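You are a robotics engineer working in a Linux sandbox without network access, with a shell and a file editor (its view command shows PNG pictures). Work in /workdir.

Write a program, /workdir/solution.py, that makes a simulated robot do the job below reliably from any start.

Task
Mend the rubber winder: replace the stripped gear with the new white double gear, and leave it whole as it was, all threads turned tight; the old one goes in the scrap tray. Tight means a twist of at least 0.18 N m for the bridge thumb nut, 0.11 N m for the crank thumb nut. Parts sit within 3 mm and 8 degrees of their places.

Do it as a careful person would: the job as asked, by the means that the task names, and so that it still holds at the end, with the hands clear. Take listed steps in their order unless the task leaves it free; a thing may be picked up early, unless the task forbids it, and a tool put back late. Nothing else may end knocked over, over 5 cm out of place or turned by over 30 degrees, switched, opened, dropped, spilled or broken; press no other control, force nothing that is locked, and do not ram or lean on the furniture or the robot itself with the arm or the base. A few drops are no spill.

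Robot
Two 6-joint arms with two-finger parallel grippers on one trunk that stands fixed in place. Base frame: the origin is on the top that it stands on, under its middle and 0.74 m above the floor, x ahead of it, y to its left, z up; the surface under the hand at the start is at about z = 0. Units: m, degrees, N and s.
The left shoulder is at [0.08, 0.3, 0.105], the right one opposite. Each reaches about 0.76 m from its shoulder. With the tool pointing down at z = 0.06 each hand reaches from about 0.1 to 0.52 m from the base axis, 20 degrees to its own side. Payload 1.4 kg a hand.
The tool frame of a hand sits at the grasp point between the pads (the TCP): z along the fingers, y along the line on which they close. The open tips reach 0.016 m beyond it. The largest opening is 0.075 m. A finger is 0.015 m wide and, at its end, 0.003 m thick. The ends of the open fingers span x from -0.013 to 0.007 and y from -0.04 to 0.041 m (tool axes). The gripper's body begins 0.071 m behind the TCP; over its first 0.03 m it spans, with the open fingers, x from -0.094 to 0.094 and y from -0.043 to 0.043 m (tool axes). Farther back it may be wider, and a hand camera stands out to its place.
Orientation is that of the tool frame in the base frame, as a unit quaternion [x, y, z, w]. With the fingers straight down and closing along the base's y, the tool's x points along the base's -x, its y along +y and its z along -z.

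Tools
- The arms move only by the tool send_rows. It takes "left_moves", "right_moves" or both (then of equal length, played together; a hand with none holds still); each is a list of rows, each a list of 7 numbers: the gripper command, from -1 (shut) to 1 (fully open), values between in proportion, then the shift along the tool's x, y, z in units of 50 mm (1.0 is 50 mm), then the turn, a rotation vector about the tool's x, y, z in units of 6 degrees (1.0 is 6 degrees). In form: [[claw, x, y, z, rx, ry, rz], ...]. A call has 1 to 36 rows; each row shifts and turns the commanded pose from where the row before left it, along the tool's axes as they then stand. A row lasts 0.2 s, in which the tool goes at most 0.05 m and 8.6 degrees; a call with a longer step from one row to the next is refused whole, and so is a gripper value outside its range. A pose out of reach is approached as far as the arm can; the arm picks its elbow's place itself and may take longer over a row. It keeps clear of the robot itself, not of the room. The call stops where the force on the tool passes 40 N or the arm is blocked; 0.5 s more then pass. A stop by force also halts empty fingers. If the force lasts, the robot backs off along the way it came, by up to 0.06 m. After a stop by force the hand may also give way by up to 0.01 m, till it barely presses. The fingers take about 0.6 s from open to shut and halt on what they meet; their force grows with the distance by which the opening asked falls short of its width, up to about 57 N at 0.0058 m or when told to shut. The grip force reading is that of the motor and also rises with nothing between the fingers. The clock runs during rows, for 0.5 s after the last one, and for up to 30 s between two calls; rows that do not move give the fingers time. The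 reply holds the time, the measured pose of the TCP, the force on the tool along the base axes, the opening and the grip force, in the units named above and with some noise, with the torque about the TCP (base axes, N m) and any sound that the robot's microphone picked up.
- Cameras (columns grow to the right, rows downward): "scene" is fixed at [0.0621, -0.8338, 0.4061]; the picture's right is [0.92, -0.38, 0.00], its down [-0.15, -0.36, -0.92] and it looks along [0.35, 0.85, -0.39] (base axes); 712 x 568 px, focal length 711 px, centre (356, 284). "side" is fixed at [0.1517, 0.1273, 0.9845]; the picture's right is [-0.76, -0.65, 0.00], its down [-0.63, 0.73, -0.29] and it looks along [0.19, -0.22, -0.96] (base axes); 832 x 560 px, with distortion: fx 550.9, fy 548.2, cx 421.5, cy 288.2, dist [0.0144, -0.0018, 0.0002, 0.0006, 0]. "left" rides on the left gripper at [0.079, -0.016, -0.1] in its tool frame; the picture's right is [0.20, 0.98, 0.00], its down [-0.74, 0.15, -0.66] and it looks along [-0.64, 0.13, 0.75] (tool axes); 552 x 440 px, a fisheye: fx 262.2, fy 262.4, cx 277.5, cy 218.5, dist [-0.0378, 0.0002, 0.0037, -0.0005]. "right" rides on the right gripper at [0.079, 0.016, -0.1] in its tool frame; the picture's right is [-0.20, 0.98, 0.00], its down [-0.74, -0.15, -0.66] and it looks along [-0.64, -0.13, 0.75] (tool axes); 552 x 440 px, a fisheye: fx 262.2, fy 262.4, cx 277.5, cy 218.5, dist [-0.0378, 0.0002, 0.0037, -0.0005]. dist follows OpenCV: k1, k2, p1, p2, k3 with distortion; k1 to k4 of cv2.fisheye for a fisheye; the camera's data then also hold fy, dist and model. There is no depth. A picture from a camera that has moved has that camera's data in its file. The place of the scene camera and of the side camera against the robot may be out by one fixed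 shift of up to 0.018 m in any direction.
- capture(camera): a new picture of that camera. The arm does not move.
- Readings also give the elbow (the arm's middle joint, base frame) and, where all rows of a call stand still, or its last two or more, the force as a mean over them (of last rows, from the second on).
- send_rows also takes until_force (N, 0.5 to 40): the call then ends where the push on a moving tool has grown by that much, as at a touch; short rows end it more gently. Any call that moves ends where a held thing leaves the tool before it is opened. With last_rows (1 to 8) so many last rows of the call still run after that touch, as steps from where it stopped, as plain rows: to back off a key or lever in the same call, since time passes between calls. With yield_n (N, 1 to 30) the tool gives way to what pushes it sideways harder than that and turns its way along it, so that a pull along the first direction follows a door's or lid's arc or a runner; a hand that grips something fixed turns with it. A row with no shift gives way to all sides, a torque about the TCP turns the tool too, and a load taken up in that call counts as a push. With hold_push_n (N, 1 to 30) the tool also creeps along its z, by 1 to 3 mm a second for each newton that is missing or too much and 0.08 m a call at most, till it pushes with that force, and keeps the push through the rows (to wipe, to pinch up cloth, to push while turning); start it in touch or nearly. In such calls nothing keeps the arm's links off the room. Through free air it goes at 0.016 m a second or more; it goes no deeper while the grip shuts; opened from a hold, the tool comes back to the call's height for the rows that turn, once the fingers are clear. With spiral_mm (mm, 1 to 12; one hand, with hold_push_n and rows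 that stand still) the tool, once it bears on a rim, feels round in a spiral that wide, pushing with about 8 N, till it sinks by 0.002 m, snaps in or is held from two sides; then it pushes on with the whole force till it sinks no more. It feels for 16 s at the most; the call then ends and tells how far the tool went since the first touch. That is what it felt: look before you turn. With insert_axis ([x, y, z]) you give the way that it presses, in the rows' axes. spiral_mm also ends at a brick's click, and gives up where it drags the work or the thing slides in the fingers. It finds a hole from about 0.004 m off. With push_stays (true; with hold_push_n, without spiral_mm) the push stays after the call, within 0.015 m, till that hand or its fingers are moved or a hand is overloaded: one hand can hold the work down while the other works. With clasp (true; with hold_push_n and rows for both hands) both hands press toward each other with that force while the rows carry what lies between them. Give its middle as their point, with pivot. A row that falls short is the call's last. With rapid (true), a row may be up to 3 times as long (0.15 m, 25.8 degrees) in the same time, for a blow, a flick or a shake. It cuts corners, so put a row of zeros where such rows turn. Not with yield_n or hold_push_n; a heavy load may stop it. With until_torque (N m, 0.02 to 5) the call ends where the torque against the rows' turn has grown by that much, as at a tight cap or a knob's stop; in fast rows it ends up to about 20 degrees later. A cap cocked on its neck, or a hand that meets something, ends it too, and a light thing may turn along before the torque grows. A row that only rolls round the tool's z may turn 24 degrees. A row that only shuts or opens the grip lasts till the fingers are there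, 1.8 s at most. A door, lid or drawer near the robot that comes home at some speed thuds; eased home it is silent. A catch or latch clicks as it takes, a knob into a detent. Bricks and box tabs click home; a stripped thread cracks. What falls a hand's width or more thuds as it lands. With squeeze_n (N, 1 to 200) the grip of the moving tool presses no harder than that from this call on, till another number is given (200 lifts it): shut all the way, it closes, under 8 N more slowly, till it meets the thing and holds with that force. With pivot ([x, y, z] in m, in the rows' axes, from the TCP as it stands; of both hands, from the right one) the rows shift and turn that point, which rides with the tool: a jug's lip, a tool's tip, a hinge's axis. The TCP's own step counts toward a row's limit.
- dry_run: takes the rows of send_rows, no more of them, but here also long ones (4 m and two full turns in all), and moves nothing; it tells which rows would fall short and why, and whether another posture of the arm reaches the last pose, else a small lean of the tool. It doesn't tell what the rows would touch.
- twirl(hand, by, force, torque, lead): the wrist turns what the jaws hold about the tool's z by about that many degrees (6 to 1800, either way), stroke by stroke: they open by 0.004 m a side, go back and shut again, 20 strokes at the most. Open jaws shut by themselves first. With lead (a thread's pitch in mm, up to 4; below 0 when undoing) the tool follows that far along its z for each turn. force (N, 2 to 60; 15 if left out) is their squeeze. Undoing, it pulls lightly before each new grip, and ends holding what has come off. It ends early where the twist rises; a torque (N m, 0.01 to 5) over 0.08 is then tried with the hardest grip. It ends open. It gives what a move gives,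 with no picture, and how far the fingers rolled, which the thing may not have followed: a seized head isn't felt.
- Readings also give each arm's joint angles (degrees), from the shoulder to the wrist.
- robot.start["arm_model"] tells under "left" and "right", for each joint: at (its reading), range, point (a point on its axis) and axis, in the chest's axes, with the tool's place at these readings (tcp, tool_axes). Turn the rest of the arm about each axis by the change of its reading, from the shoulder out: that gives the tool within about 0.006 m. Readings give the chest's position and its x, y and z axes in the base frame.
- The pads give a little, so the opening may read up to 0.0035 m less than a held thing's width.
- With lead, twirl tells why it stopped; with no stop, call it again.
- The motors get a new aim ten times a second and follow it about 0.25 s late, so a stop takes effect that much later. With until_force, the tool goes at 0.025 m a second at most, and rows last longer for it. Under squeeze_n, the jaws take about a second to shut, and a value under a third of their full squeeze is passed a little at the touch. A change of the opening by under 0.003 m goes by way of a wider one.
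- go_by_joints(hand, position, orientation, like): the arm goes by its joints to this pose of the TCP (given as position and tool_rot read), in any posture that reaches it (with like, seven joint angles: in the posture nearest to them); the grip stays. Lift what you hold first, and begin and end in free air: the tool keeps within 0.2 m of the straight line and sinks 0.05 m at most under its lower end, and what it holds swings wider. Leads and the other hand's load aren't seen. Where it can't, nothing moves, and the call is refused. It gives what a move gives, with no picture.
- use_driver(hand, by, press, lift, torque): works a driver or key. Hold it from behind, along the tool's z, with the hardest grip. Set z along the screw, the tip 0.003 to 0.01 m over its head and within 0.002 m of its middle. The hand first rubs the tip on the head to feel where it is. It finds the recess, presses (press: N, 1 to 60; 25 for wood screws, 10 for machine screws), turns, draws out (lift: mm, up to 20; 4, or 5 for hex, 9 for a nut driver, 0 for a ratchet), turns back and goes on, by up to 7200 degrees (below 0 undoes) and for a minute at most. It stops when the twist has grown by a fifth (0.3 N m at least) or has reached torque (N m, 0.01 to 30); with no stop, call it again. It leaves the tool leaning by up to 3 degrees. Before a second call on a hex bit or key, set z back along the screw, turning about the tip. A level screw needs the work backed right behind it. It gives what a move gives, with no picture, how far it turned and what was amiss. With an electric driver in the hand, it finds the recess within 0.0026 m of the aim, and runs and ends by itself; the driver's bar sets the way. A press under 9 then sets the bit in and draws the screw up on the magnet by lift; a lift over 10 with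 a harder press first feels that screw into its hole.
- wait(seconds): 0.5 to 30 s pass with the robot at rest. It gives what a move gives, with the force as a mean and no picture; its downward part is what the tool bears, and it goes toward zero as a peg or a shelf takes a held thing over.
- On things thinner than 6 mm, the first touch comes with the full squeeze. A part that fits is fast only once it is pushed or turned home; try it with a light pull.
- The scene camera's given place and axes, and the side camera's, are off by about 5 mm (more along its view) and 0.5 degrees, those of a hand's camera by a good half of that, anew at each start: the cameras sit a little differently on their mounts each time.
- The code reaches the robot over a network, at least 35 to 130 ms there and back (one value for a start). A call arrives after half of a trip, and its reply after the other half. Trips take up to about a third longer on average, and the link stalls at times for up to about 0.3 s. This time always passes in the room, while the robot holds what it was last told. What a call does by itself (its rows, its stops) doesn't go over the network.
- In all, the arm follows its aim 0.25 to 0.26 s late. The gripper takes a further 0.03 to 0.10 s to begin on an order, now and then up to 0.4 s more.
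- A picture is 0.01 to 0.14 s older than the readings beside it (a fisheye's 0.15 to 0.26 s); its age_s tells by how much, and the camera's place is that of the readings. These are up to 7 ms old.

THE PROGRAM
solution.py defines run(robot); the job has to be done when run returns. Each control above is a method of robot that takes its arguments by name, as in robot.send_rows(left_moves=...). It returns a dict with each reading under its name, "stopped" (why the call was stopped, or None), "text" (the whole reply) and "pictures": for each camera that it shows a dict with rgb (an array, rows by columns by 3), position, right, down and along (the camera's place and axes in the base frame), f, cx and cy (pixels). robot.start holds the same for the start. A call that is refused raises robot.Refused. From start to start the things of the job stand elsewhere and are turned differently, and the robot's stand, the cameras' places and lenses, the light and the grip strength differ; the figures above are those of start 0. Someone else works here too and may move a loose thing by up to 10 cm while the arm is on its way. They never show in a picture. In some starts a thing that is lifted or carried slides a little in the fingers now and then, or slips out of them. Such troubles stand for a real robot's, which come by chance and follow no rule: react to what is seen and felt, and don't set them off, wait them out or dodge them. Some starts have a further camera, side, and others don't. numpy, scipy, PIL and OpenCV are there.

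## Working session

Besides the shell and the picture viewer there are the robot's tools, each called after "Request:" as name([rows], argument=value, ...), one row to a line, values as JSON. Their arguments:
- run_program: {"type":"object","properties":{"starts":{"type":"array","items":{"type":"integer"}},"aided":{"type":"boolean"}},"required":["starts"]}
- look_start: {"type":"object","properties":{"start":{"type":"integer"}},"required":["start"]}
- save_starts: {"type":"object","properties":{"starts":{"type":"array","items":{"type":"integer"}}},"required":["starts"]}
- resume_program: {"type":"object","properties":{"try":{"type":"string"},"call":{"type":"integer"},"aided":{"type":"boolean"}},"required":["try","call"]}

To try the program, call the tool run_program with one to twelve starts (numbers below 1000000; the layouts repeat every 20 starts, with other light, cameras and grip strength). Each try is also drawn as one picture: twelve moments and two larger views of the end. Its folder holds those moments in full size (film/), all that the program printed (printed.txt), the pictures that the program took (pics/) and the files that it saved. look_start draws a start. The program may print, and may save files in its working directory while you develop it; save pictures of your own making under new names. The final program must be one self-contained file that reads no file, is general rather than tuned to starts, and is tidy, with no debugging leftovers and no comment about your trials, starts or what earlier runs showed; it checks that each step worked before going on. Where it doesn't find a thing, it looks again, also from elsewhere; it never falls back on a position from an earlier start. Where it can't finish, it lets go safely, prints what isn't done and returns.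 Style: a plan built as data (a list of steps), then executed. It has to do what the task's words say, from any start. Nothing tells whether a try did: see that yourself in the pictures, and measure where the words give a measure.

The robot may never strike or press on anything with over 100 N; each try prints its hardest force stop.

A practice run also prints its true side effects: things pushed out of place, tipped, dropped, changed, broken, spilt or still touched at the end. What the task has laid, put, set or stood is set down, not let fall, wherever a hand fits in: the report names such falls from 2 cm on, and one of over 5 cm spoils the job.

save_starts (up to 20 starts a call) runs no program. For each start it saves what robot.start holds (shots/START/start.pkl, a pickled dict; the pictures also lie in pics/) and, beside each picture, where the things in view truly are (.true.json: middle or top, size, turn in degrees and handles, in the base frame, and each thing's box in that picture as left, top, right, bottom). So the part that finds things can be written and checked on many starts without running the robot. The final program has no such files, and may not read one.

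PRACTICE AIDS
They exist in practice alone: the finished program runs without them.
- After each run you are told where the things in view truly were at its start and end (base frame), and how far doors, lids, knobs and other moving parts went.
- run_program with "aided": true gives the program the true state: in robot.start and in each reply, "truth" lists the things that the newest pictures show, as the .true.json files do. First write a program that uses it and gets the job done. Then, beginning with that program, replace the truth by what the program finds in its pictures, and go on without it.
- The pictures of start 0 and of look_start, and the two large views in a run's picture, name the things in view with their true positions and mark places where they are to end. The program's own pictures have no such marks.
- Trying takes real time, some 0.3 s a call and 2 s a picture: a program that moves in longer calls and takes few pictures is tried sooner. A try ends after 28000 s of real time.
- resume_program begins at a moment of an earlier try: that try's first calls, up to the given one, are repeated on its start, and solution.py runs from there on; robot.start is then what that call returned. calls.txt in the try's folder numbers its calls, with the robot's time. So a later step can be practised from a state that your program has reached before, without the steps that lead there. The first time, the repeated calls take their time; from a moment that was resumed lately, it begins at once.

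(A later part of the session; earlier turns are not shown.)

```bash
cd /workdir; cat src/d_hand.py src/e_part.py
```

```text
# ---------------------------------------------------------------- hands

class Hand:
    """One arm with its camera. The readings are some degrees off, so the hand learns from each
    picture of the mat where it truly is; and its joints drag, so each is led ahead of its goal."""
    RUN_UP = np.radians([1.2, 2.8, 1.5, 1.6, 1.6, 1.6])
    SLUGGISH = np.array([0, 0, 0, 0.45, 0.45, 0.45])
    STIFFNESS = np.array([80, 80, 80, 10, 10, 10]) * 1e3

    def __init__(self, robot, side):
        self.robot, self.side = robot, side
        self.chain = Chain(robot.start, side)
        self.take(robot.start)
        self.aim = self.reported
        self.claw = 1.0
        self.mount = inverse(self.reported) @ View(robot.start["pictures"][side]).reported
        self.base = np.eye(4)
        self.offsets = np.zeros(6)
        self.fixes = []
        self.sag = np.zeros(6)
        self.load, self.grasp, self.width = None, np.eye(4), 0.0

    def take(self, reply):
        def reading(name):
            return np.array(reply[f"{self.side}_{name}"])

        self.reply = reply
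        self.reported = frame(Rotation.from_quat(reading("tool_rot")).as_matrix(), reading("position") * 1e3)
        self.joints = self.chain.solve(self.reported, np.radians(reading("joint angles"))[Chain.JOINTS])
        self.opening = float(reading("opening")) * 1e3
        self.twist = float(reading("wrist_torque") @ self.reported[:3, 2])

    def pose_at(self, joints):
        return self.base @ self.chain.forward(joints + self.offsets)[0]

    @property
    def pose(self):
        return self.pose_at(self.joints)

    @property
    def held(self):
        """The pose of the part in the jaws."""
        return self.pose @ self.grasp

    @property
    def foot(self):
        return apply(self.base, self.chain.points[SWING])

    @property
    def drag(self):
        """How far each joint trails its aim; the shoulder's friction grows with the reach."""
        return np.radians([0.3, self.bearing(self.pose[:3, 3])[1] / 310, 0.7, 0.55, 0.6, 0.6])

    def bearing(self, place):
        """The yaw at which the camera is on the shoulder's side, and the distance from the shoulder."""
        x, y = place[0] - self.foot[0], place[1] - self.foot[1]
        return np.degrees(np.arctan2(y, x)), np.hypot(x, y)

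    def gripper(self, tool, opening):
        mirror = [1, np.sign(self.mount[1, 3]), 1, 1]
        return fingers(tool, opening) + [placed(piece.faces * mirror, tool) for piece in PALM]

    def bodies(self, tool):
        """The gripper and what it holds, as convex bodies."""
        held = self.load.shape.bodies(tool @ self.grasp) if self.load else []
        return held + self.gripper(tool, max(self.opening, 37.5 * (self.claw + 1)))

    def resting_joints(self, tool):
        """Joint angles from which those for a pose are easily found."""
        bearing = self.bearing(tool[:3, 3])[0]
        return np.radians([bearing, 20, 90, 70, 90, wrap(bearing - yaw_of(tool))])

    def joints_for(self, goal, near):
        """The readings at which the tool is at `goal`, leaning outward if the wrist bends no farther."""
        limit = self.chain.high[PITCH] - np.radians(1.8) + self.offsets[PITCH]
        near = self.chain.solve(inverse(self.base) @ goal, near + self.offsets, limit) - self.offsets
        margin = np.radians(1.0)
        if (near < self.chain.low + margin).any() or (near > self.chain.high - margin).any():
            raise Trouble("a place is out of reach")
        return near

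    def strain(self, tool):
        """How far a pose takes the wrist into the last degrees before its limit; 0 if it is reached with ease."""
        try:
            return max(0.0, self.joints_for(tool, self.resting_joints(tool))[PITCH] - self.chain.high[PITCH] + np.radians(4))
        except Trouble:
            return np.inf

    def line(self, start, goal, step=30.0):
        """Joint angles, row by row, along a straight line from the angles `start` to a pose."""
        first = self.pose_at(start)
        way = gap(first, goal)
        count = int(np.ceil(max(np.linalg.norm(way[:3]) / step, np.degrees(np.linalg.norm(way[3:])) / 7, 1)))
        path = [start]
        for k in range(1, count + 1):
            path.append(self.joints_for(moved(first, way * k / count), path[-1]))
        return path[1:]

    def rows_to(self, aims, rapid=False):
        rows, last, longest = [], self.aim, np.array([48, np.radians(8.4)]) * (3 if rapid else 1)
        for aim in aims:
            way = gap(last, aim)
            count = max(1, int(np.ceil((np.linalg.norm(way.reshape(2, 3), axis=1) / longest).max())))
            for _ in range(count):
                rows.append([self.claw, *way[:3] @ last[:3, :3] / 50 / count, *np.degrees(way[3:] @ last[:3, :3]) / 6 / count])
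                last = moved(last, way / count)
        return rows

    def rows_along(self, path, rapid=False):
        """Rows that follow joint angles, each joint led by its drag and the wrist by its sluggishness."""
        aims, trailing, drag = [], self.joints, self.drag
        self.sense = np.zeros(6)
        for joints, coming in zip(path, path[1:] + path[-1:]):
            joints = joints + self.SLUGGISH * (coming - joints)
            under_way = np.abs(joints - trailing) > np.radians(0.08)
            self.sense = np.where(under_way, np.sign(joints - trailing), self.sense)
            trailing = np.where(under_way, joints, trailing)
            led = np.clip(joints + self.sag + self.sense * drag, self.chain.low + 0.01, self.chain.high - 0.01)
            aims.append(self.chain.forward(led)[0])
        return self.rows_to(aims + aims[-1:], rapid)

    def jaw_rows(self, opening):
        self.claw = float(np.clip(opening / 37.5 - 1, -1, 1))
        return [[self.claw, 0, 0, 0, 0, 0, 0]]

    def send(self, rows, **options):
        rows = [[float(number) for number in row] for row in rows]
        for first in range(0, len(rows), 36):
            self.take(self.robot.send_rows(**{f"{self.side}_moves": rows[first:first + 36]}, **options))
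            for row in np.array(rows[first:first + 36]):
                self.aim = self.aim @ frame(turn(np.radians(6 * row[4:])), 50 * row[1:4])
            self.note("send")
            halted = self.reply["stopped"] or "out of reach" in self.reply["text"] and "a place is out of reach"
            if halted:
                self.aim_anew()
            if self.load and self.opening < self.width - 7:
                part, self.load = self.load, None
                part.pose, part.lost = raised(self.held, MAT_Z - part.shape.lowest(self.held)), True
                raise Trouble(f"the {part.name} has slipped out")
            if halted:
                raise Trouble(f"the {self.side} arm halted: {halted}")

    def aim_anew(self):
        """Rows count from the pose last told, which drifts and is not known after a halt; so the arm is told one."""
        self.aim = self.reported
        with suppress(self.robot.Refused):
            position, orientation, joints = (list(map(float, self.reply[f"{self.side}_{name}"]))
                                             for name in ("position", "tool_rot", "joint angles"))
            self.take(self.robot.go_by_joints(hand=self.side, position=position, orientation=orientation, like=joints))

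    def drive(self, path, learn=False):
        """Follows joint angles; in free air, what the joints fall short by is kept for the next time."""
        self.send(self.rows_along(path))
        self.note("drive", path=path, learn=learn, sense=self.sense, sag=self.sag.copy())
        if learn:
            short = np.clip(path[-1] - self.joints, -0.015, 0.015) * (self.sense != 0)
            self.sag = np.clip(self.sag + 0.35 * short, -0.045, 0.045)

    def go(self, *goals, step=30.0):
        path = [self.joints]
        for goal in goals:
            path += self.line(path[-1], goal, step)
        self.drive(path[1:])

    def run_up(self, joints, which):
        """A short run that ends at `joints`: a joint that sticks cannot make a tiny step."""
        return [joints - self.RUN_UP * which * share for share in (1, 1, 0.7, 0.4, 0.17, 0)]

    def lifted(self, joints, height):
        """The joint angles with the shoulder alone turned to lift the tool by `height`."""
        rate = self.chain.forward(joints + self.offsets)[1][2, SHOULDER]
        return joints + np.eye(6)[SHOULDER] * height / rate

    def hover(self, goal, height, *via):
        """Goes by the poses `via` to where lowering the shoulder by `height` leads to `goal`."""
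        path = [self.joints]
        for pose in via:
            path += self.line(path[-1], pose)
        last = self.run_up(self.lifted(self.joints_for(goal, path[-1]), height), 1)
        self.drive(path[1:] + self.line(path[-1], self.pose_at(last[0])) + last[1:], learn=True)

    def solve_partly(self, goal, point, joints, free):
        """Turns only the joints `free` to bring a point in tool axes to its place at `goal`: with the
        shoulder alone to its height; with the wrist too, to the place itself and to the goal's heading."""
        wanted = [2] if len(free) == 1 else [0, 1, 2, 5]
        goal, joints = inverse(self.base) @ goal @ at(*point), joints.copy()
        for _ in range(4):
            pose, slope = self.chain.forward(joints + self.offsets)
            slope[:3] += np.cross(slope[3:].T, pose[:3, :3] @ point).T
            joints[free] += np.linalg.solve(slope[np.ix_(wanted, free)], gap(pose @ at(*point), goal)[wanted])
        return joints

    def line_up(self, goal, point, height, slack, heading_slack=1.5):
        """Brings the hand to where the shoulder alone lowers `point` (in tool axes) to its place at
        `goal`. True if it was there already, within `slack` each way and `heading_slack`."""
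        for attempt in range(5):
            end = self.joints_for(goal, self.joints)
            off = np.abs(self.lifted(end, height) - self.joints) > np.radians([0.6, 0.7, 1.0, 99, 99, 99]) * (0.5 + slack)
            end[:3] = np.where(off, end, self.joints)[:3]
            end = self.solve_partly(goal, point, end, [SHOULDER, PITCH, YAW, ROLL])
            if end[PITCH] > self.chain.high[PITCH] - np.radians(0.8):
                end, off[:3] = self.joints_for(goal, self.joints), True
            end = self.lifted(end, height)
            allowed = [slack / 240, slack / 190, min(np.radians(heading_slack), slack / 60)]
            off[3:] = np.abs(end - self.joints)[3:] > allowed
            self.note("miss", miss=gap(self.pose_at(self.solve_partly(goal, point, self.joints, [1])) @ at(*point), goal @ at(*point)), off=off)
            if not off.any():
                return attempt == 0
            self.drive(self.run_up(np.where(off, end, self.joints), off), learn=True)
        return False

    def lower(self, goal, point, beyond, slack=np.inf):
        """Lowers the shoulder alone, so that friction keeps the other joints lined up, aiming `beyond`
        the goal and then farther till it is within `slack` of it. Gives the height that is left."""
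        end = self.solve_partly(goal, point, self.joints, [SHOULDER])
        if np.linalg.norm(apply(self.pose_at(end), point) - apply(goal, point)) > 5:
            raise Trouble(f"the {self.side} hand does not get to its place")
        for _ in range(3):
            end = self.solve_partly(raised(goal, -beyond), point, self.joints, [SHOULDER])
            count = int(np.clip(np.degrees(np.abs(end - self.joints).max()) / 0.5, 3, 10))
            self.drive([self.joints + (end - self.joints) * k / count for k in range(1, count + 1)])
            left = (apply(self.pose, point) - apply(goal, point))[2]
            if left < slack:
                break
            beyond += min(left, 6)
        return left

    def stir(self, pose, radius, rock):
        """Leads the held part once round `pose` by the wrist, rocking it to and fro by `rock` degrees."""
        angles = np.linspace(0, 2 * np.pi, 12)
        poses = [at(radius * np.cos(angle), radius * np.sin(angle), 0) @ pose @ at(0, 0, 0, rock * np.sin(angle))
                 for angle in angles]
        self.drive([self.solve_partly(each @ inverse(self.grasp), self.grasp[:3, 3], self.joints, [SHOULDER, PITCH, YAW, ROLL])
                    for each in poses])

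    def pressing(self, pose, force):
        """The joint angles to aim at, so that the held part presses with a force (N) where it stands at `pose`."""
        joints = self.joints_for(pose @ inverse(self.grasp), self.joints)
        tool, slope = self.chain.forward(joints + self.offsets)
        return joints + (slope[:3].T + np.cross(slope[3:].T, tool[:3, :3] @ self.grasp[:3, 3])) @ force / self.STIFFNESS

    def coax(self, pose, way):
        """Tips the held part toward `way` and pushes it there, so that the pin's edge dips into the hole;
        then draws it back till that edge catches, and rights it."""
        path = []
        for row in range(1, 23):
            tilt, push, down = (np.interp(row, [0, 4, 6, 14, 16, 22], keys) for keys in (
                [0, 7, 7, 7, 7, 0], [0, 4, 4, -4, -4, 0], [2.3, 2.3, 2.3, 2.3, 2.3, 5]))
            tipped = shifted(pose, at(*pose[:3, 3]), np.r_[0, 0, 0, np.cross(UP, way) * tilt])
            path.append(self.pressing(tipped, way * push - UP * down))
        self.drive(path)

    def grip(self, opening=None, squeeze=None):
        """Eases the arm where it stands and sets the jaws; with no opening, they shut."""
        rows = self.rows_along([self.joints])[:-1] + self.jaw_rows(opening or 0.0) * 2
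        self.send(rows, **({"squeeze_n": squeeze} if squeeze else {}))

    def swing_rows(self, place, start, end, speed=80.0):
        """Rows that turn the upright tool about its z, from one yaw to another, as it moves to `place`."""
        first, count = self.pose[:3, 3], int(np.ceil(abs(end - start) / (0.2 * speed))) + 1
        shares = np.arange(1, count + 1) / count
        path = [self.joints]
        for share in shares - np.sin(2 * np.pi * shares) / (4 * np.pi):
            goal = tool_at(*first + (place - first) * min(1.0, 3 * share), start + (end - start) * share)
            path.append(self.joints_for(goal, path[-1]))
        return self.rows_along(path[1:], rapid=True)

    def picture(self):
        view = View(self.robot.capture(camera=self.side)["pictures"][self.side])
        view.pose = self.pose @ self.mount
        return view

    def look(self):
        """Takes a picture and learns from the mat in it where the hand is."""
        view = self.picture()
        pose = view.fit_to_mat(view.pose, inverse(self.mount)[:3, 3])
        self.note("look", view=view, fit=pose)
        view.placed = pose is not None and abs(pose[2, 3] - view.pose[2, 3]) < 18
        if view.placed:
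            view.pose = pose
            self.fixes.append((self.joints, pose))
            self.calibrate()
        view.fingers = fingers(self.pose, self.opening)
        return view

    def calibrate(self):
        """Fits the arm's base and joint offsets to all pictures, then the offsets to the newest."""
        tools = [(joints, pose @ inverse(self.mount)) for joints, pose in self.fixes[-60:]]
        scale = np.array([1, 1, 1, 200, 200, 200.0])
        for _ in range(2):
            slopes, misses = [], []
            for joints, tool in tools:
                pose, slope = self.chain.forward(joints + self.offsets)
                slopes.append(np.hstack([np.eye(6)[:, :3], slope]) * scale[:, None])
                misses.append(gap(pose, inverse(self.base) @ tool) * scale)
            slopes.append(np.eye(9)[3:] * 30)
            misses.append(-self.offsets * 30)
            step = np.linalg.lstsq(np.vstack(slopes), np.concatenate(misses), rcond=None)[0]
            self.base, self.offsets = self.base @ at(*step[:3]), self.offsets + step[3:]
        joints, tool = tools[-1]
        self.offsets = self.chain.solve(inverse(self.base) @ tool, joints + self.offsets) - joints

    def note(self, *args, **data):
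        pass


# ---------------------------------------------------------------- the parts

FINGERTIP = np.array([0, 0, TIP])
PLAY = 14
TURNS = (0, 30, -30, 60, -60, 90, -90)


class Part:
    """A thing on the table. `home` is its place at the start and `pose` where it is thought to be.

    Each of its `holds` is a height on its axis, its width there and how far the fingertips go past.
    The usual grip is at the first, with the tool at a yaw of `heading` to the part and leaning by `lean`;
    a turn by `period` (0: any turn) leaves that grip as it was. Going down onto the winder, the part's
    underside meets the first pin at the height `first` and close fits at `gates`; where it sticks, it
    is rocked by `rock` degrees. A nut is turned on till the hand reads `twist` (N m), its own friction included."""

    def __init__(self, name, shape, home=np.eye(4), holds=(), heading=0, lean=0, period=0, first=0, gates=(), rock=0, twist=0):
        self.name, self.shape, self.home, self.pose, self.lost = name, shape, home, home, False
        self.holds, self.heading, self.lean, self.period = holds, heading, lean, period
        self.first, self.gates, self.rock, self.twist = first, gates or [first], rock, twist
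        self.width = holds[0][1] if holds else 0

    @property
    def on_winder(self):
        off = self.pose[:3, 3] - self.home[:3, 3]
        return bool(self.first) and not self.lost and np.hypot(*off[:2]) < 6 and off[2] > -4 and tilt_of(self.pose) < 12

    @property
    def middle(self):
        return apply(self.pose, self.shape.middle)

    def grip(self, spin, hold=None, lean=None):
        """A tool pose in the part's axes; if nothing else is asked, the usual grip nearest to the yaw `spin`."""
        if hold is None:
            hold, lean = self.holds[0], self.lean
            spin += wrap(self.heading - spin, self.period) if self.period else 0
        return tool_at(0, 0, hold[0], spin, lean) @ at(0, 0, hold[2] - TIP)

    def is_usual(self, grip):
        off = gap(self.grip(yaw_of(grip)) @ at(*FINGERTIP), grip @ at(*FINGERTIP))
        return np.linalg.norm(off[:3]) < 9.5 and np.degrees(np.linalg.norm(off[3:])) < 16

    def tool_for(self, grip, width):
        """The tool's pose for a grip, raised as far as the ground under the part asks."""
        tool, ground = self.pose @ grip, self.shape.lowest(self.pose)
        ground = min(ground, MAT_Z) if self.shape is BRIDGE else ground
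        return raised(tool, max(0.0, ground + 0.8 - underside(tool, width + PLAY)))

    def grips(self, bearing):
        """The grips for the part as it lies, each with its hold: the usual ones, then those that let
        it be set most nearly upright."""
        for turned in TURNS:
            yield self.grip(bearing + turned - yaw_of(self.pose)), self.holds[0]
        others = []
        for (rank, hold), spin, lean in product(enumerate(self.holds), range(0, 360, 10), range(-180, 180, 10)):
            grip = self.grip(spin, hold, lean)
            tool = self.pose @ grip
            effort = (2 * max(0, abs(lean) - 40) + 0.5 * (180 - tilt_of(tool)) + 150 * abs(tool[2, 1]) + 12 * rank
                      + 0.15 * abs(wrap(yaw_of(tool) - bearing)) + 25 * max(0.0, -tool[2, 0]))
            others.append((effort, grip, hold))
        yield from (each[1:] for each in sorted(others, key=lambda each: each[0]))


def make_parts():
    gear = dict(home=at(0, 10, 53), holds=[(14, 22.5, 4), (4, 63, 5), (17, 22.5, 4)], heading=72, lean=8, period=36, first=91, rock=8)
    brass = dict(holds=[(9.5, 26, 6)], first=105, twist=0.33)
    parts = [Part("crank nut", thumb_nut(BLACK, 10.85), at(0, -30, 116), [(9.5, 22, 6)], first=132, twist=0.24),
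             Part("left nut", thumb_nut(BRASS, 12.78), at(0, 76, 88.5), **brass),
             Part("right nut", thumb_nut(BRASS, 12.78), at(0, -78, 88.5), **brass),
             Part("crank", CRANK, at(0, -30, 89.7), [(11, 20, 2), (7, 20, 4)], 90, 17, 360, first=132, gates=[111], rock=2.5),
             Part("bridge", BRIDGE, at(0, -1, 83.5), [(2.5, 36, 8.5)], 90, 8, 360, first=132, gates=[111, 105], rock=0.5),
             Part("spacer", SPACER, at(0, 10, 73), [(6, 13.5, 2)], 70, 6, first=91),
             Part("drive gear", DRIVE_GEAR, at(0, -30, 53), [(22, 17, 2), (33, 15.5, 4), (46, 13, 4), (15, 63, 5)],
                  20, 15, 180, first=132, rock=8),
             Part("old gear", double_gear(TAN), **gear),
             Part("new gear", double_gear(WHITE), **gear),
             Part("tray", TRAY, at(-30, 330, MAT_Z), period=180),
             Part("frame", FRAME, period=360),
             Part("pegs", PEGS)]
    return {part.name: part for part in parts}
```

```bash
cd /workdir; cat src/f_bench.py src/g_handling.py
```

```text
# ---------------------------------------------------------------- finding things

def reddish(rgb):
    red, green, blue = np.moveaxis(rgb, -1, 0)
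    return (red > 1.7 * green) & (red > 1.5 * blue) & (green < 1.45 * blue + 8) & (red > 45)


def on_mat(place):
    return place[0] > -140 and abs(place[1]) < 430


def find_winder(view):
    """The grid square, as a shift, in which the red bridge and deck cover most red pixels."""
    pixels = np.argwhere(reddish(view.rgb)[::2, ::2])[:, ::-1] * 2.0
    sight = view.rays(pixels) @ view.pose[:3, :3].T
    sight = sight[sight[:, 2] < -0.4]
    shifts = combinations(np.arange(-8, 9), np.arange(-12, 13)) * GRID_STEP
    covered = np.zeros((len(shifts), len(sight)), bool)
    for z, half_width in ((88.5, 18), (83.5, 18), (53, 31), (48, 31)):
        hits = view.pose[:2, 3] + sight[:, :2] * (z - view.pose[2, 3]) / sight[:, 2:]
        covered |= (np.abs(hits - shifts[:, None] - [0, -1]) < [half_width + 1, 91]).all(-1)
    counts = covered.sum(1)
    return shifts[counts.argmax()] if counts.max() > max(300, 0.6 * len(sight)) else None


class Bench:
    """What is known of the things on the mat, and the ways of finding them and getting round them."""
    LOOKOUTS = combinations([-90, 90], [-330, -200, -70, 70, 200, 330], [MAT_Z])
    CELLS = combinations(np.arange(-200, 200, 2), np.arange(-450, 450, 2), [MAT_Z]).reshape(200, 450, 3)
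    ARM_FOOT = np.array([[x, y, 115.0] for radius in (24, 48, 72) for x, y in circle(radius)])

    def __init__(self, robot):
        self.right, self.left = Hand(robot, "right"), Hand(robot, "left")
        self.parts = make_parts()
        new_gear, crank = self.parts["new gear"], self.parts["crank"]
        new_gear.pose, new_gear.lost = at(-55, -160, MAT_Z), True
        crank.pose = shifted(crank.home, crank.home, [0, 0, 0, -2, 0, 0])
        self.views = []

    def lying(self, *but):
        return [part for part in self.parts.values() if part not in (self.right.load, self.left.load, *but)]

    def obstacles(self, *but):
        """Points on all that stands about; a lost part counts where it was last."""
        return np.vstack([self.ARM_FOOT + self.right.foot, self.ARM_FOOT + self.left.foot]
                         + [apply(part.pose, part.shape.rims) for part in self.lying(*but)])

    def sight(self, view, part):
        """A picture with the bodies that may hide a part in it: first the fingers, then the rest."""
        others = [other for other in self.lying(part) if not other.lost and other.shape is not TRAY]
        return view, view.fingers + [body for other in others for body in other.shape.bodies(other.pose)]

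    def look(self, hand):
        view = hand.look()
        if view.placed:
            self.views = self.views[-7:] + [view]
            if np.linalg.norm(hand.pose[:2, 3]) < 110:
                self.follow_winder(view)
        return view

    def travel(self, hand, goal, height):
        """Goes over all that is in the way to where lowering the shoulder by `height` leads to `goal`."""
        start, end, obstacles, joints = hand.pose, raised(goal, height), self.obstacles(), hand.joints
        count = int(max(np.linalg.norm((end - start)[:2, 3]) / 24, abs(yaw_of(end) - yaw_of(start)) / 7,
                        abs(tilt_of(end) - tilt_of(start)) / 7, 1))
        poses = [between(start, end, k / count) for k in range(count + 1)]
        heights = []
        for pose in poses:
            near = obstacles[np.linalg.norm(obstacles[:, :2] - pose[:2, 3], axis=1) < 170 + 2 * (180 - tilt_of(pose))]
            rise = 0.0
            for _ in range(3):
                joints = hand.joints_for(raised(pose, rise), joints)
                tool = hand.pose_at(joints)
                sunk = MAT_Z + 10 - hand.load.shape.lowest(tool @ hand.grasp) if hand.load else 0.0
                rise += max(0.0, sunk, -headroom(near, hand.bodies(tool), 14))
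            heights.append(pose[2, 3] + rise)
        heights = np.minimum(np.maximum.accumulate(heights), np.maximum.accumulate(heights[::-1])[::-1])
        heights = ndimage.maximum_filter1d(heights, 3)
        hand.hover(goal, height, *(raised(pose, z - pose[2, 3]) for pose, z in zip(poses, heights)))

    def peer(self, hand, place, turned=0, height=80):
        """Takes a picture past the open jaws from about `height` above a place."""
        bearing, distance = hand.bearing(place)
        tool = at(*hand.foot[:2], place[2] + height, bearing) @ tool_at(np.clip(distance, 190, 420), 0, 0, turned)
        hand.jaw_rows(75)
        self.travel(hand, raised(tool, max(0.0, -headroom(self.obstacles(), hand.bodies(tool), 35))), 0)
        return self.look(hand)

    def match(self, view, part, pose, reach=4.0, swing=6):
        """The part's pose near the given one and at its height, or None if the picture does not show it."""
        swing *= bool(part.period) or tilt_of(pose) > 10
        spreads, reaches = [reach / 2, reach / 2, 0, 0, 0, swing / 2], [reach, reach, 0, 0, 0, swing]
        return self.judged([self.sight(view, part)], part, pose, at(*pose[:3, 3]), spreads, reaches)

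    def match_on_pin(self, view, part, pose, reach=4.5):
        """Likewise for a part on its pin, whose height is in doubt."""
        pose, swing = at(*part.home[:2, 3], pose[2, 3], yaw_of(pose)), 6 * bool(part.period)
        spreads, reaches = [0.2, 0.2, 3, 1, 0.5, swing / 2], [0, 0, reach, 2 * (part.shape is CRANK), 0, swing]
        return self.judged([self.sight(view, part)], part, pose, pose, spreads, reaches)

    def judged(self, sights, part, *how, enough=0.4):
        """Fits the part to the sights, and gives its pose if edges and colour bear that out."""
        pose, shares = part.shape.fit(sights, *how)
        colours = [part.shape.coloured(*sight, pose) for sight in sights]
        colour = max((each for each in colours if each is not None), default=1.0)
        share = np.sort(shares)[-2:].min()
        self.right.note("match", part=part.name, at=pose, score=share, colour=colour)
        return pose if share > enough and colour > 0.5 or share > 0.6 and colour > 0.15 else None

    def follow_winder(self, view):
        """The winder stands loose: where it has been pushed, all places on it move along."""
        winder = self.parts["frame"]
        pose = self.match(view, winder, winder.pose, 2.4, 1)
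        if pose is not None and (np.abs(gap(winder.pose, pose)[[0, 1, 5]]) > [0.7, 1.6, 0.007]).any():
            shift, winder.pose = pose @ inverse(winder.pose), pose
            self.right.note("say", text=f"WINDER {pose[:2, 3]} {yaw_of(pose):.2f}")
            for part in self.parts.values():
                part.pose = shift @ part.pose if part.on_winder else part.pose
                part.home = shift @ part.home

    def traces(self, view, part):
        """Maps over the table of the edges in a picture that nothing known accounts for, which count most
        near the part's colour: those in the open, how much is in the open, and those on known things."""
        eye, known = view.pose[:3, 3], np.zeros(view.rgb.shape[:2], np.uint8)
        for other in [each for each in self.lying() if not each.lost] + [Part("mat", MAT)]:
            points = apply(other.pose, other.shape.edges(*self.sight(view, other), other.pose)[0])
            known[tuple(np.round(view.project(points)).astype(int).T[::-1])] = 1
        strange = (np.linalg.norm(view.slopes, axis=(0, 3)) > 0.022) & (cv2.dilate(known, np.ones((7, 7))) == 0)
        coloured = ndimage.uniform_filter(part.shape.colour(view.rgb / view.grey).astype(np.float32), 5)
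        points = self.CELLS + UP * min(part.shape.middle[2], 12)
        pixels = view.project(points)
        seen = view.inside(pixels) & (np.linalg.norm(points - eye, axis=-1) < 2.0 * eye[2])
        seen[seen] = in_sight(points[seen], eye, view.fingers, 3.0)
        bare = seen.copy()
        bare[seen] = in_sight(points[seen], eye, self.sight(view, part)[1][2:], 1.0)
        weights = view.sample(strange * np.minimum(0.1 + 3 * coloured, 1), pixels)
        return [ndimage.gaussian_filter(each * 1.0, 0.33 * part.shape.radius, mode="constant")
                for each in (weights * bare, bare, weights * (seen & ~bare))]

    def sightings(self, part, looks):
        """Places where the part may be, each with a merit, from pictures and their traces."""
        def peaks(merits):
            tops = (merits > 0.03) & (merits == ndimage.maximum_filter(merits, int(part.shape.radius / 2) + 3))
            return zip(merits[tops], self.CELLS[tops] + UP * lift)

        lift = min(part.shape.middle[2], 12)
        edges, bare, _ = np.sum([traces for _, traces in looks], axis=0)
        found = [(merit if on_mat(place) else 0.3 * merit, place) for merit, place in peaks(edges / (bare + 0.3))]
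        for view, traces in looks:
            eye, bodies = view.pose[:3, 3], self.sight(view, part)[1][2:]
            for merit, place in peaks(0.4 * traces[2]):
                spans = [span(eye, place - eye, faces, 1.0) for faces in bodies]
                first = min([enters for enters, leaves in spans if 0 < enters < leaves] + [1.0])
                found.append((merit, eye + (place - eye) * (first + lift / (place - eye)[2])))
        return found

    def inspect(self, hand, part, guess):
        """Looks at a place from three sides, and gives the part's pose there, however it lies, or None."""
        part.pose = at(*guess - part.shape.middle)
        views = [self.peer(hand, guess, turned) for turned in (60, 0, -60)]
        sights = [self.sight(view, part) for view in views if view.placed]
        return self.locate(sights, part, guess) if len(sights) > 1 else None

    def locate(self, sights, part, guess):
        shape, fits, anyhow = part.shape, [], [2, 2, 2, 6, 6, 6]
        ground = MAT_Z if on_mat(guess * 1.12) else 0.0
        for pose in shape.tumble(sights, guess, ground):
            pose = shape.fit(sights, pose, pose @ at(*shape.middle), anyhow)[0]
            if part.rock > 5:
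                pose = shape.fit(sights, pose, pose, [1, 1, 1, 2, 2, 90], [0, 0, 0, 0, 0, 90])[0]
            fits.append(shape.fit(sights, pose, pose @ at(*shape.middle), anyhow, [1.6, 1.6, 1.6, 0, 0, 0]))
        pose = max(fits, key=lambda fit: fit[1].sum() * (shape.lowest(fit[0]) > ground - 2.5))[0]
        if shape in (SPACER, BRIDGE, TRAY) and tilt_of(pose) > 90:
            pose = shifted(pose, pose @ at(*shape.middle), [0, 0, 0, 0, 180, 0])
        if tilt_of(pose) < (20 if shape.radius < 16 else 5) and abs(pose[2, 3] - MAT_Z) < 3.5:
            pose, anyhow = at(*pose[:2, 3], MAT_Z, yaw_of(pose)), [2, 2, 0, 0, 0, 3]
        doubtful = not on_mat(guess) or shape.radius < 16 and shape.lowest(pose) > ground + 3
        centre = apply(pose, [0, 0, shape.middle[2]])
        if part.first and tilt_of(pose) < 30 and np.hypot(*(centre - part.home[:3, 3])[:2]) < 3 and centre[2] < part.first:
            pose, anyhow, doubtful = at(*part.home[:2, 3], centre[2] - shape.middle[2], yaw_of(pose)), [0.3, 0.3, 2, 1, 1, 3], False
        pose = self.judged(sights, part, pose, pose @ at(*shape.middle), anyhow, enough=0.6 if doubtful else 0.42)
        if pose is None or shape.lowest(pose) < ground - 2.5:
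            return None
        middle = apply(pose, shape.middle)
        taken = any(np.linalg.norm(other.middle - middle) < 7 for other in self.lying(part) if other.holds and not other.lost)
        return None if taken else pose

    def seek(self, hand, part):
        """Looks for a part from one place after another, beginning where it was last."""
        last, part.lost, tried, looks = part.pose, True, [], []
        near = np.r_[part.middle[:2], MAT_Z]
        on_pin = part.first and np.linalg.norm((last - part.home)[:2, 3]) < 25
        pin = [(1.0, apply(raised(part.home, 8), part.shape.middle))] if on_pin else []
        lookouts = [place for place in self.LOOKOUTS if hand.bearing(place)[1] < 560]
        for place in [near] + sorted(lookouts, key=lambda place: np.linalg.norm(place - near)):
            for turned in (-50, 50):
                view = self.peer(hand, place, turned, 130)
                looks.append((view, self.traces(view, part)))
            found = pin + self.sightings(part, looks)
            for _ in range(2):
                found = [each for each in found if all(np.linalg.norm(each[1] - other) > 16 for other in tried)]
                if found:
                    tried.append(max(found, key=lambda each: each[0] / (200 + np.linalg.norm(each[1] - near)))[1])
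                    self.right.note("say", text=f"INSPECT {part.name} {tried[-1]} of {[(round(m, 2), *p.round()) for m, p in sorted(found, key=lambda e: -e[0])[:4]]}".replace("np.float64", ""))
                    pose = self.inspect(hand, part, tried[-1])
                    if pose is not None:
                        part.pose, part.lost, self.views = pose, False, []
                        return
        raise Trouble(f"the {part.name} is not to be found")

    def take_stock(self, hand):
        """Seeks each loose part that the last pictures should have shown in its place but did not."""
        for part in self.lying():
            if part.holds and not part.on_winder and not part.lost:
                views = [view for view in self.views if np.linalg.norm(view.pose[:3, 3] - part.middle) < 270
                         and view.shows(apply(part.pose, part.shape.flesh), self.sight(view, part)[1]).mean() > 0.7]
                if views and all(self.match(view, part, part.pose) is None for view in views[-2:]):
                    self.right.note("say", text=f"MISSING {part.name}")
                    self.seek(hand, part)


# ---------------------------------------------------------------- handling things

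class Handling(Bench):
    """Picking up, setting down and sliding onto pins."""
    HOVER = 16

    def __init__(self, robot):
        super().__init__(robot)
        self.reserved = []

    def grip_for(self, hand, part):
        """The handiest grip that the arm reaches and that touches nothing, with the part's width there."""
        bearing, obstacles = hand.bearing(part.middle)[0], self.obstacles(part)
        grip = part.grip((part.heading or bearing) - yaw_of(part.pose))
        if part.on_winder and abs(wrap(yaw_of(part.pose @ grip) - bearing)) < 110:
            return grip, part.width
        own = apply(part.pose, part.shape.rims)
        for margin in (4, 1):
            for grip, (_, width, depth) in part.grips(bearing):
                tool = part.pose @ grip
                if tilt_of(tool) > 133 and abs(tool[2, 1]) < 0.21:
                    lifted = part.tool_for(grip, width)
                    bodies = hand.gripper(lifted, width + PLAY)
                    if ((lifted - tool)[2, 3] < depth + 1 and headroom(own, bodies, 0.3) > 0
                            and not hand.strain(lifted) and headroom(obstacles, bodies, margin) > 0):
                        return grip, width
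        part.lost = True
        raise Trouble(f"the {part.name} cannot be gripped where it lies")

    def reach_for(self, hand, part, grip, width):
        """Brings the open jaws round a part."""
        hand.width = width
        hand.jaw_rows(width + PLAY)
        self.travel(hand, part.tool_for(grip, width), self.HOVER)
        for _ in range(4):
            view = self.look(hand)
            pose = self.match(view, part, part.pose, *((1.6, 3 * max(2, part.rock)) if part.on_winder else ()))
            if pose is None:
                part.lost = True
                raise Trouble(f"the {part.name} is not where it was")
            part.pose = pose
            if hand.line_up(part.tool_for(grip, width), FINGERTIP, self.HOVER, 1.2):
                break
        hand.lower(part.tool_for(grip, width), FINGERTIP, 0.7, 1.5)

    def close_on(self, hand, part):
        hand.grip()
        if not -4.5 < hand.opening - hand.width < 2.5:
            part.lost = True
            raise Trouble(f"the jaws missed the {part.name}")
        view, across = hand.look(), hand.pose[:3, 1]
        pose = at(*across * (across @ (hand.pose - part.pose)[:3, 3])) @ part.pose
        part.pose, shares = part.shape.fit([self.sight(view, part)], pose, at(*pose[:3, 3], yaw_of(hand.pose)),
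                                           [0.7, 0.3, 0, 0.5, 0.7, 2 * bool(part.period)], [1.6, 0, 0, 0, 0, 0])
        hand.note("match", part=part.name, at=part.pose, score=shares[0], colour=None)
        hand.load, hand.grasp = part, inverse(hand.pose) @ part.pose

    def check_grasp(self, hand):
        """Looks at the held part, and follows it if it has slid or swung between the pads."""
        part, view = hand.load, hand.look()
        how = [(view, view.fingers)], hand.held, at(*apply(hand.pose, [0, 0, 8]), yaw_of(hand.pose))
        part.pose, (best,) = part.shape.fit(*how, [0.2, 0.2, 0, 0.3, 0.4, 0.5 * bool(part.period)])
        kept, kept_share = part.pose, best
        for reaches, enough in (([5, 0, 10, 0, 6, 0], 0.88), ([2.4, 0, 2.4, 0, 35, 0], 0.55)):
            if best < enough:
                pose, (share,) = part.shape.fit(*how, [1.5, 0.3, 2, 0.7, 5, bool(part.period)], reaches)
                if share > max(best + 0.1, 0.35):
                    part.pose, best = pose, share
        hand.note("grasp", part=part.name, was=hand.held, kept=kept, slid=part.pose, scores=(kept_share, best))
        hand.grasp = inverse(hand.pose) @ part.pose
        return view

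    def lift(self, hand):
        part, start = hand.load, hand.pose
        clear = part.first + 4 if part.on_winder else part.pose[2, 3] + 16
        for extra in (5, 12, 20):
            hand.go(raised(start, max(0, clear - (start @ hand.grasp)[2, 3]) + extra), step=6)
            self.check_grasp(hand)
            if part.pose[2, 3] > clear:
                return
        raise Trouble(f"the {part.name} does not come free")

    def fetch(self, hand, part):
        """Ends with the part in the usual grip, clear of what it stood on. One that has gone astray
        is sought, and one that has fallen over is first stood up."""
        for _ in range(5):
            if hand.load is not part:
                if part.lost:
                    self.seek(hand, part)
                self.reach_for(hand, part, *self.grip_for(hand, part))
                self.close_on(hand, part)
            self.lift(hand)
            if hand.width == part.width and part.is_usual(inverse(hand.grasp)):
                return
            self.stand_up(hand)
        raise Trouble(f"the {part.name} cannot be stood up")

    def stand_up(self, hand):
        """Sets the held part on the mat as nearly upright as the hand can lean."""
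        part, tool = hand.load, inverse(hand.grasp)
        axis = np.cross(tool[:3, 2], -UP)
        for lean in range(46, 0, -4):
            excess = np.radians(max(0, 180 - tilt_of(tool) - lean))
            attitude = frame(turn(axis * excess / (np.linalg.norm(axis) + 1e-9)), [0, 0, 0])
            if underside(attitude @ tool, hand.opening) > min(part.shape.lowest(attitude), apply(attitude @ tool, FINGERTIP)[2]) - 3:
                break
        hand.note("say", text=f"STAND UP lean {lean} rel {180 - tilt_of(tool):.0f} left {tilt_of(attitude):.0f}")
        self.set_down(hand, self.free_spot(hand, part, hand.grasp, attitude))

    def free_spot(self, hand, part, grasp, attitude=np.eye(4)):
        """The nearest place on the mat where the part can be set down and picked up again.
        What the left hand reaches is kept for the old gear."""
        obstacles, here = np.vstack([self.obstacles(part), *self.reserved]), hand.pose[:2, 3]
        near, far = (200, 410) if part.name == "old gear" else (450, np.inf)
        places = [place for place in sorted(MAT_POINTS, key=lambda place: np.linalg.norm(place[:2] - here))
                  if 200 < hand.bearing(place)[1] < 380 and near < self.left.bearing(place)[1] < far]
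        for margin, turned, place in product((24, 12), (0, 45, -45, 90, -90), places):
            bearing = hand.bearing(place)[0]
            pose = at(*place, bearing + turned - yaw_of(attitude @ inverse(grasp))) @ attitude
            pose = raised(pose, MAT_Z - part.shape.lowest(pose))
            rims, tool = apply(pose, part.shape.rims), pose @ inverse(grasp)
            if (abs(wrap(part.heading + yaw_of(pose) - bearing, part.period or 1)) < 100
                    and rims[:, 0].min() > -135 and np.abs(rims[:, 1]).max() < 420 and hand.bearing(rims.T)[1].max() < 430
                    and headroom(obstacles, part.shape.bodies(pose), margin) > 0
                    and headroom(obstacles, hand.gripper(tool, hand.width + PLAY), 12) > 0 and not hand.strain(tool)):
                return pose
        raise Trouble(f"there is no room for the {part.name}")

    def turned_for(self, hand, pose, yaw, period=0):
        """The pose turned about its z, by whole periods, to bring the holding tool nearest to `yaw`."""
        turned = wrap(yaw - yaw_of(pose @ inverse(hand.grasp)))
        return pose @ at(0, 0, 0, turned - wrap(turned, period) if period else turned)

    def turned_clear(self, hand, pose):
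        """The pose of a round part, turned so that the holding hand touches nothing and reaches it well."""
        def trouble(pose):
            tool = pose @ inverse(hand.grasp)
            return headroom(obstacles, hand.gripper(tool, hand.width + PLAY), 6) < 0, hand.strain(raised(tool, 12))

        obstacles, bearing = self.obstacles(), hand.bearing(pose[:3, 3])[0]
        return min((self.turned_for(hand, pose, bearing + turned) for turned in TURNS), key=trouble)

    def let_go(self, hand):
        """Opens the jaws, lifts them off and looks at how the part stands."""
        hand.load.pose, hand.load, self.views = hand.held, None, []
        hand.grip(hand.width + 12)
        hand.go(raised(hand.pose, self.HOVER + 6), step=6)
        return self.look(hand)

    def set_down(self, hand, pose):
        """Lowers the held part till it bears, and lets go. If it does not stay so, it counts as lost."""
        part = hand.load
        self.travel(hand, pose @ inverse(hand.grasp), 26)
        self.check_grasp(hand)
        goal, point = pose @ inverse(hand.grasp), apply(hand.grasp, part.shape.middle)
        goal = raised(goal, max(0.0, MAT_Z - underside(goal, hand.opening)))
        hand.line_up(goal, point, 26, 3, 4)
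        left = hand.lower(goal, point, 4, 2.5)
        hand.note("seat", part=part.name, off=gap(pose, hand.held))
        if left > 5:
            self.reserved.append(apply(pose, part.shape.rims))
            raise Trouble(f"something is in the way of the {part.name}")
        view = self.let_go(hand)
        upright = at(*part.pose[:2, 3], part.shape.lowest(pose), yaw_of(part.pose))
        found = self.match(view, part, upright) if tilt_of(pose) < 20 else None
        part.pose, part.lost = (part.pose, True) if found is None else (found, False)

    def work_down(self, hand, aim, height, radii):
        """Stirs the held part round `aim`, in one circle after another, till it is below `height`."""
        for radius in radii:
            hand.note("probe", part=hand.load.name, off=gap(aim, hand.held))
            if hand.held[2, 3] < height:
                break
            hand.stir(aim, radius, hand.load.rock)
        return hand.held[2, 3] < height

    def thread(self, hand, seat, first, gates):
        """Brings the held part over a pin that ends at the height `first`, works it into the close fits
        that begin at the heights `gates`, and slides it down to the pose `seat`."""
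        def level(height):
            return raised(seat, height - seat[2, 3])

        part, entry, height = hand.load, level(gates[0]), first - gates[0] + 9
        self.travel(hand, entry @ inverse(hand.grasp), height)
        for _ in range(5):
            self.check_grasp(hand)
            goal, point = entry @ inverse(hand.grasp), hand.grasp[:3, 3]
            if hand.line_up(goal, point, height, 0.55, 0.5 if part.shape is BRIDGE else 1.5):
                break
        hand.lower(goal, point, 7)
        self.check_grasp(hand)
        for x, y in [(1, 1), (1, -1), (-1, 1), (1, 1), (1, -1), (-1, -1)] * (part.shape is CRANK):
            hand.note("probe", part=part.name, off=gap(entry, hand.held))
            if hand.held[2, 3] > gates[0] - 2.5:
                hand.coax(entry, np.array([x, y, 0]) / np.sqrt(2))
        free = all(self.work_down(hand, level(gate - 7), gate - 3, (0.8, 1.5, 2.2, 3.2, 4.5, 6.0)) for gate in gates)
        for stage in np.linspace(gates[-1] - 7, seat[2, 3], int((gates[-1] - seat[2, 3]) / 16) + 2)[1:]:
            if free:
                hand.go(level(stage - 2) @ inverse(hand.grasp), step=4)
                free = self.work_down(hand, level(stage - 3), stage + 2, (0.5, 0.5, 1.0))
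        view = self.check_grasp(hand)
        if part.pose[2, 3] > min(gates[-1] - 3, seat[2, 3] + 12):
            self.follow_winder(view)
            raise Trouble(f"the {part.name} does not go onto its pin")
```

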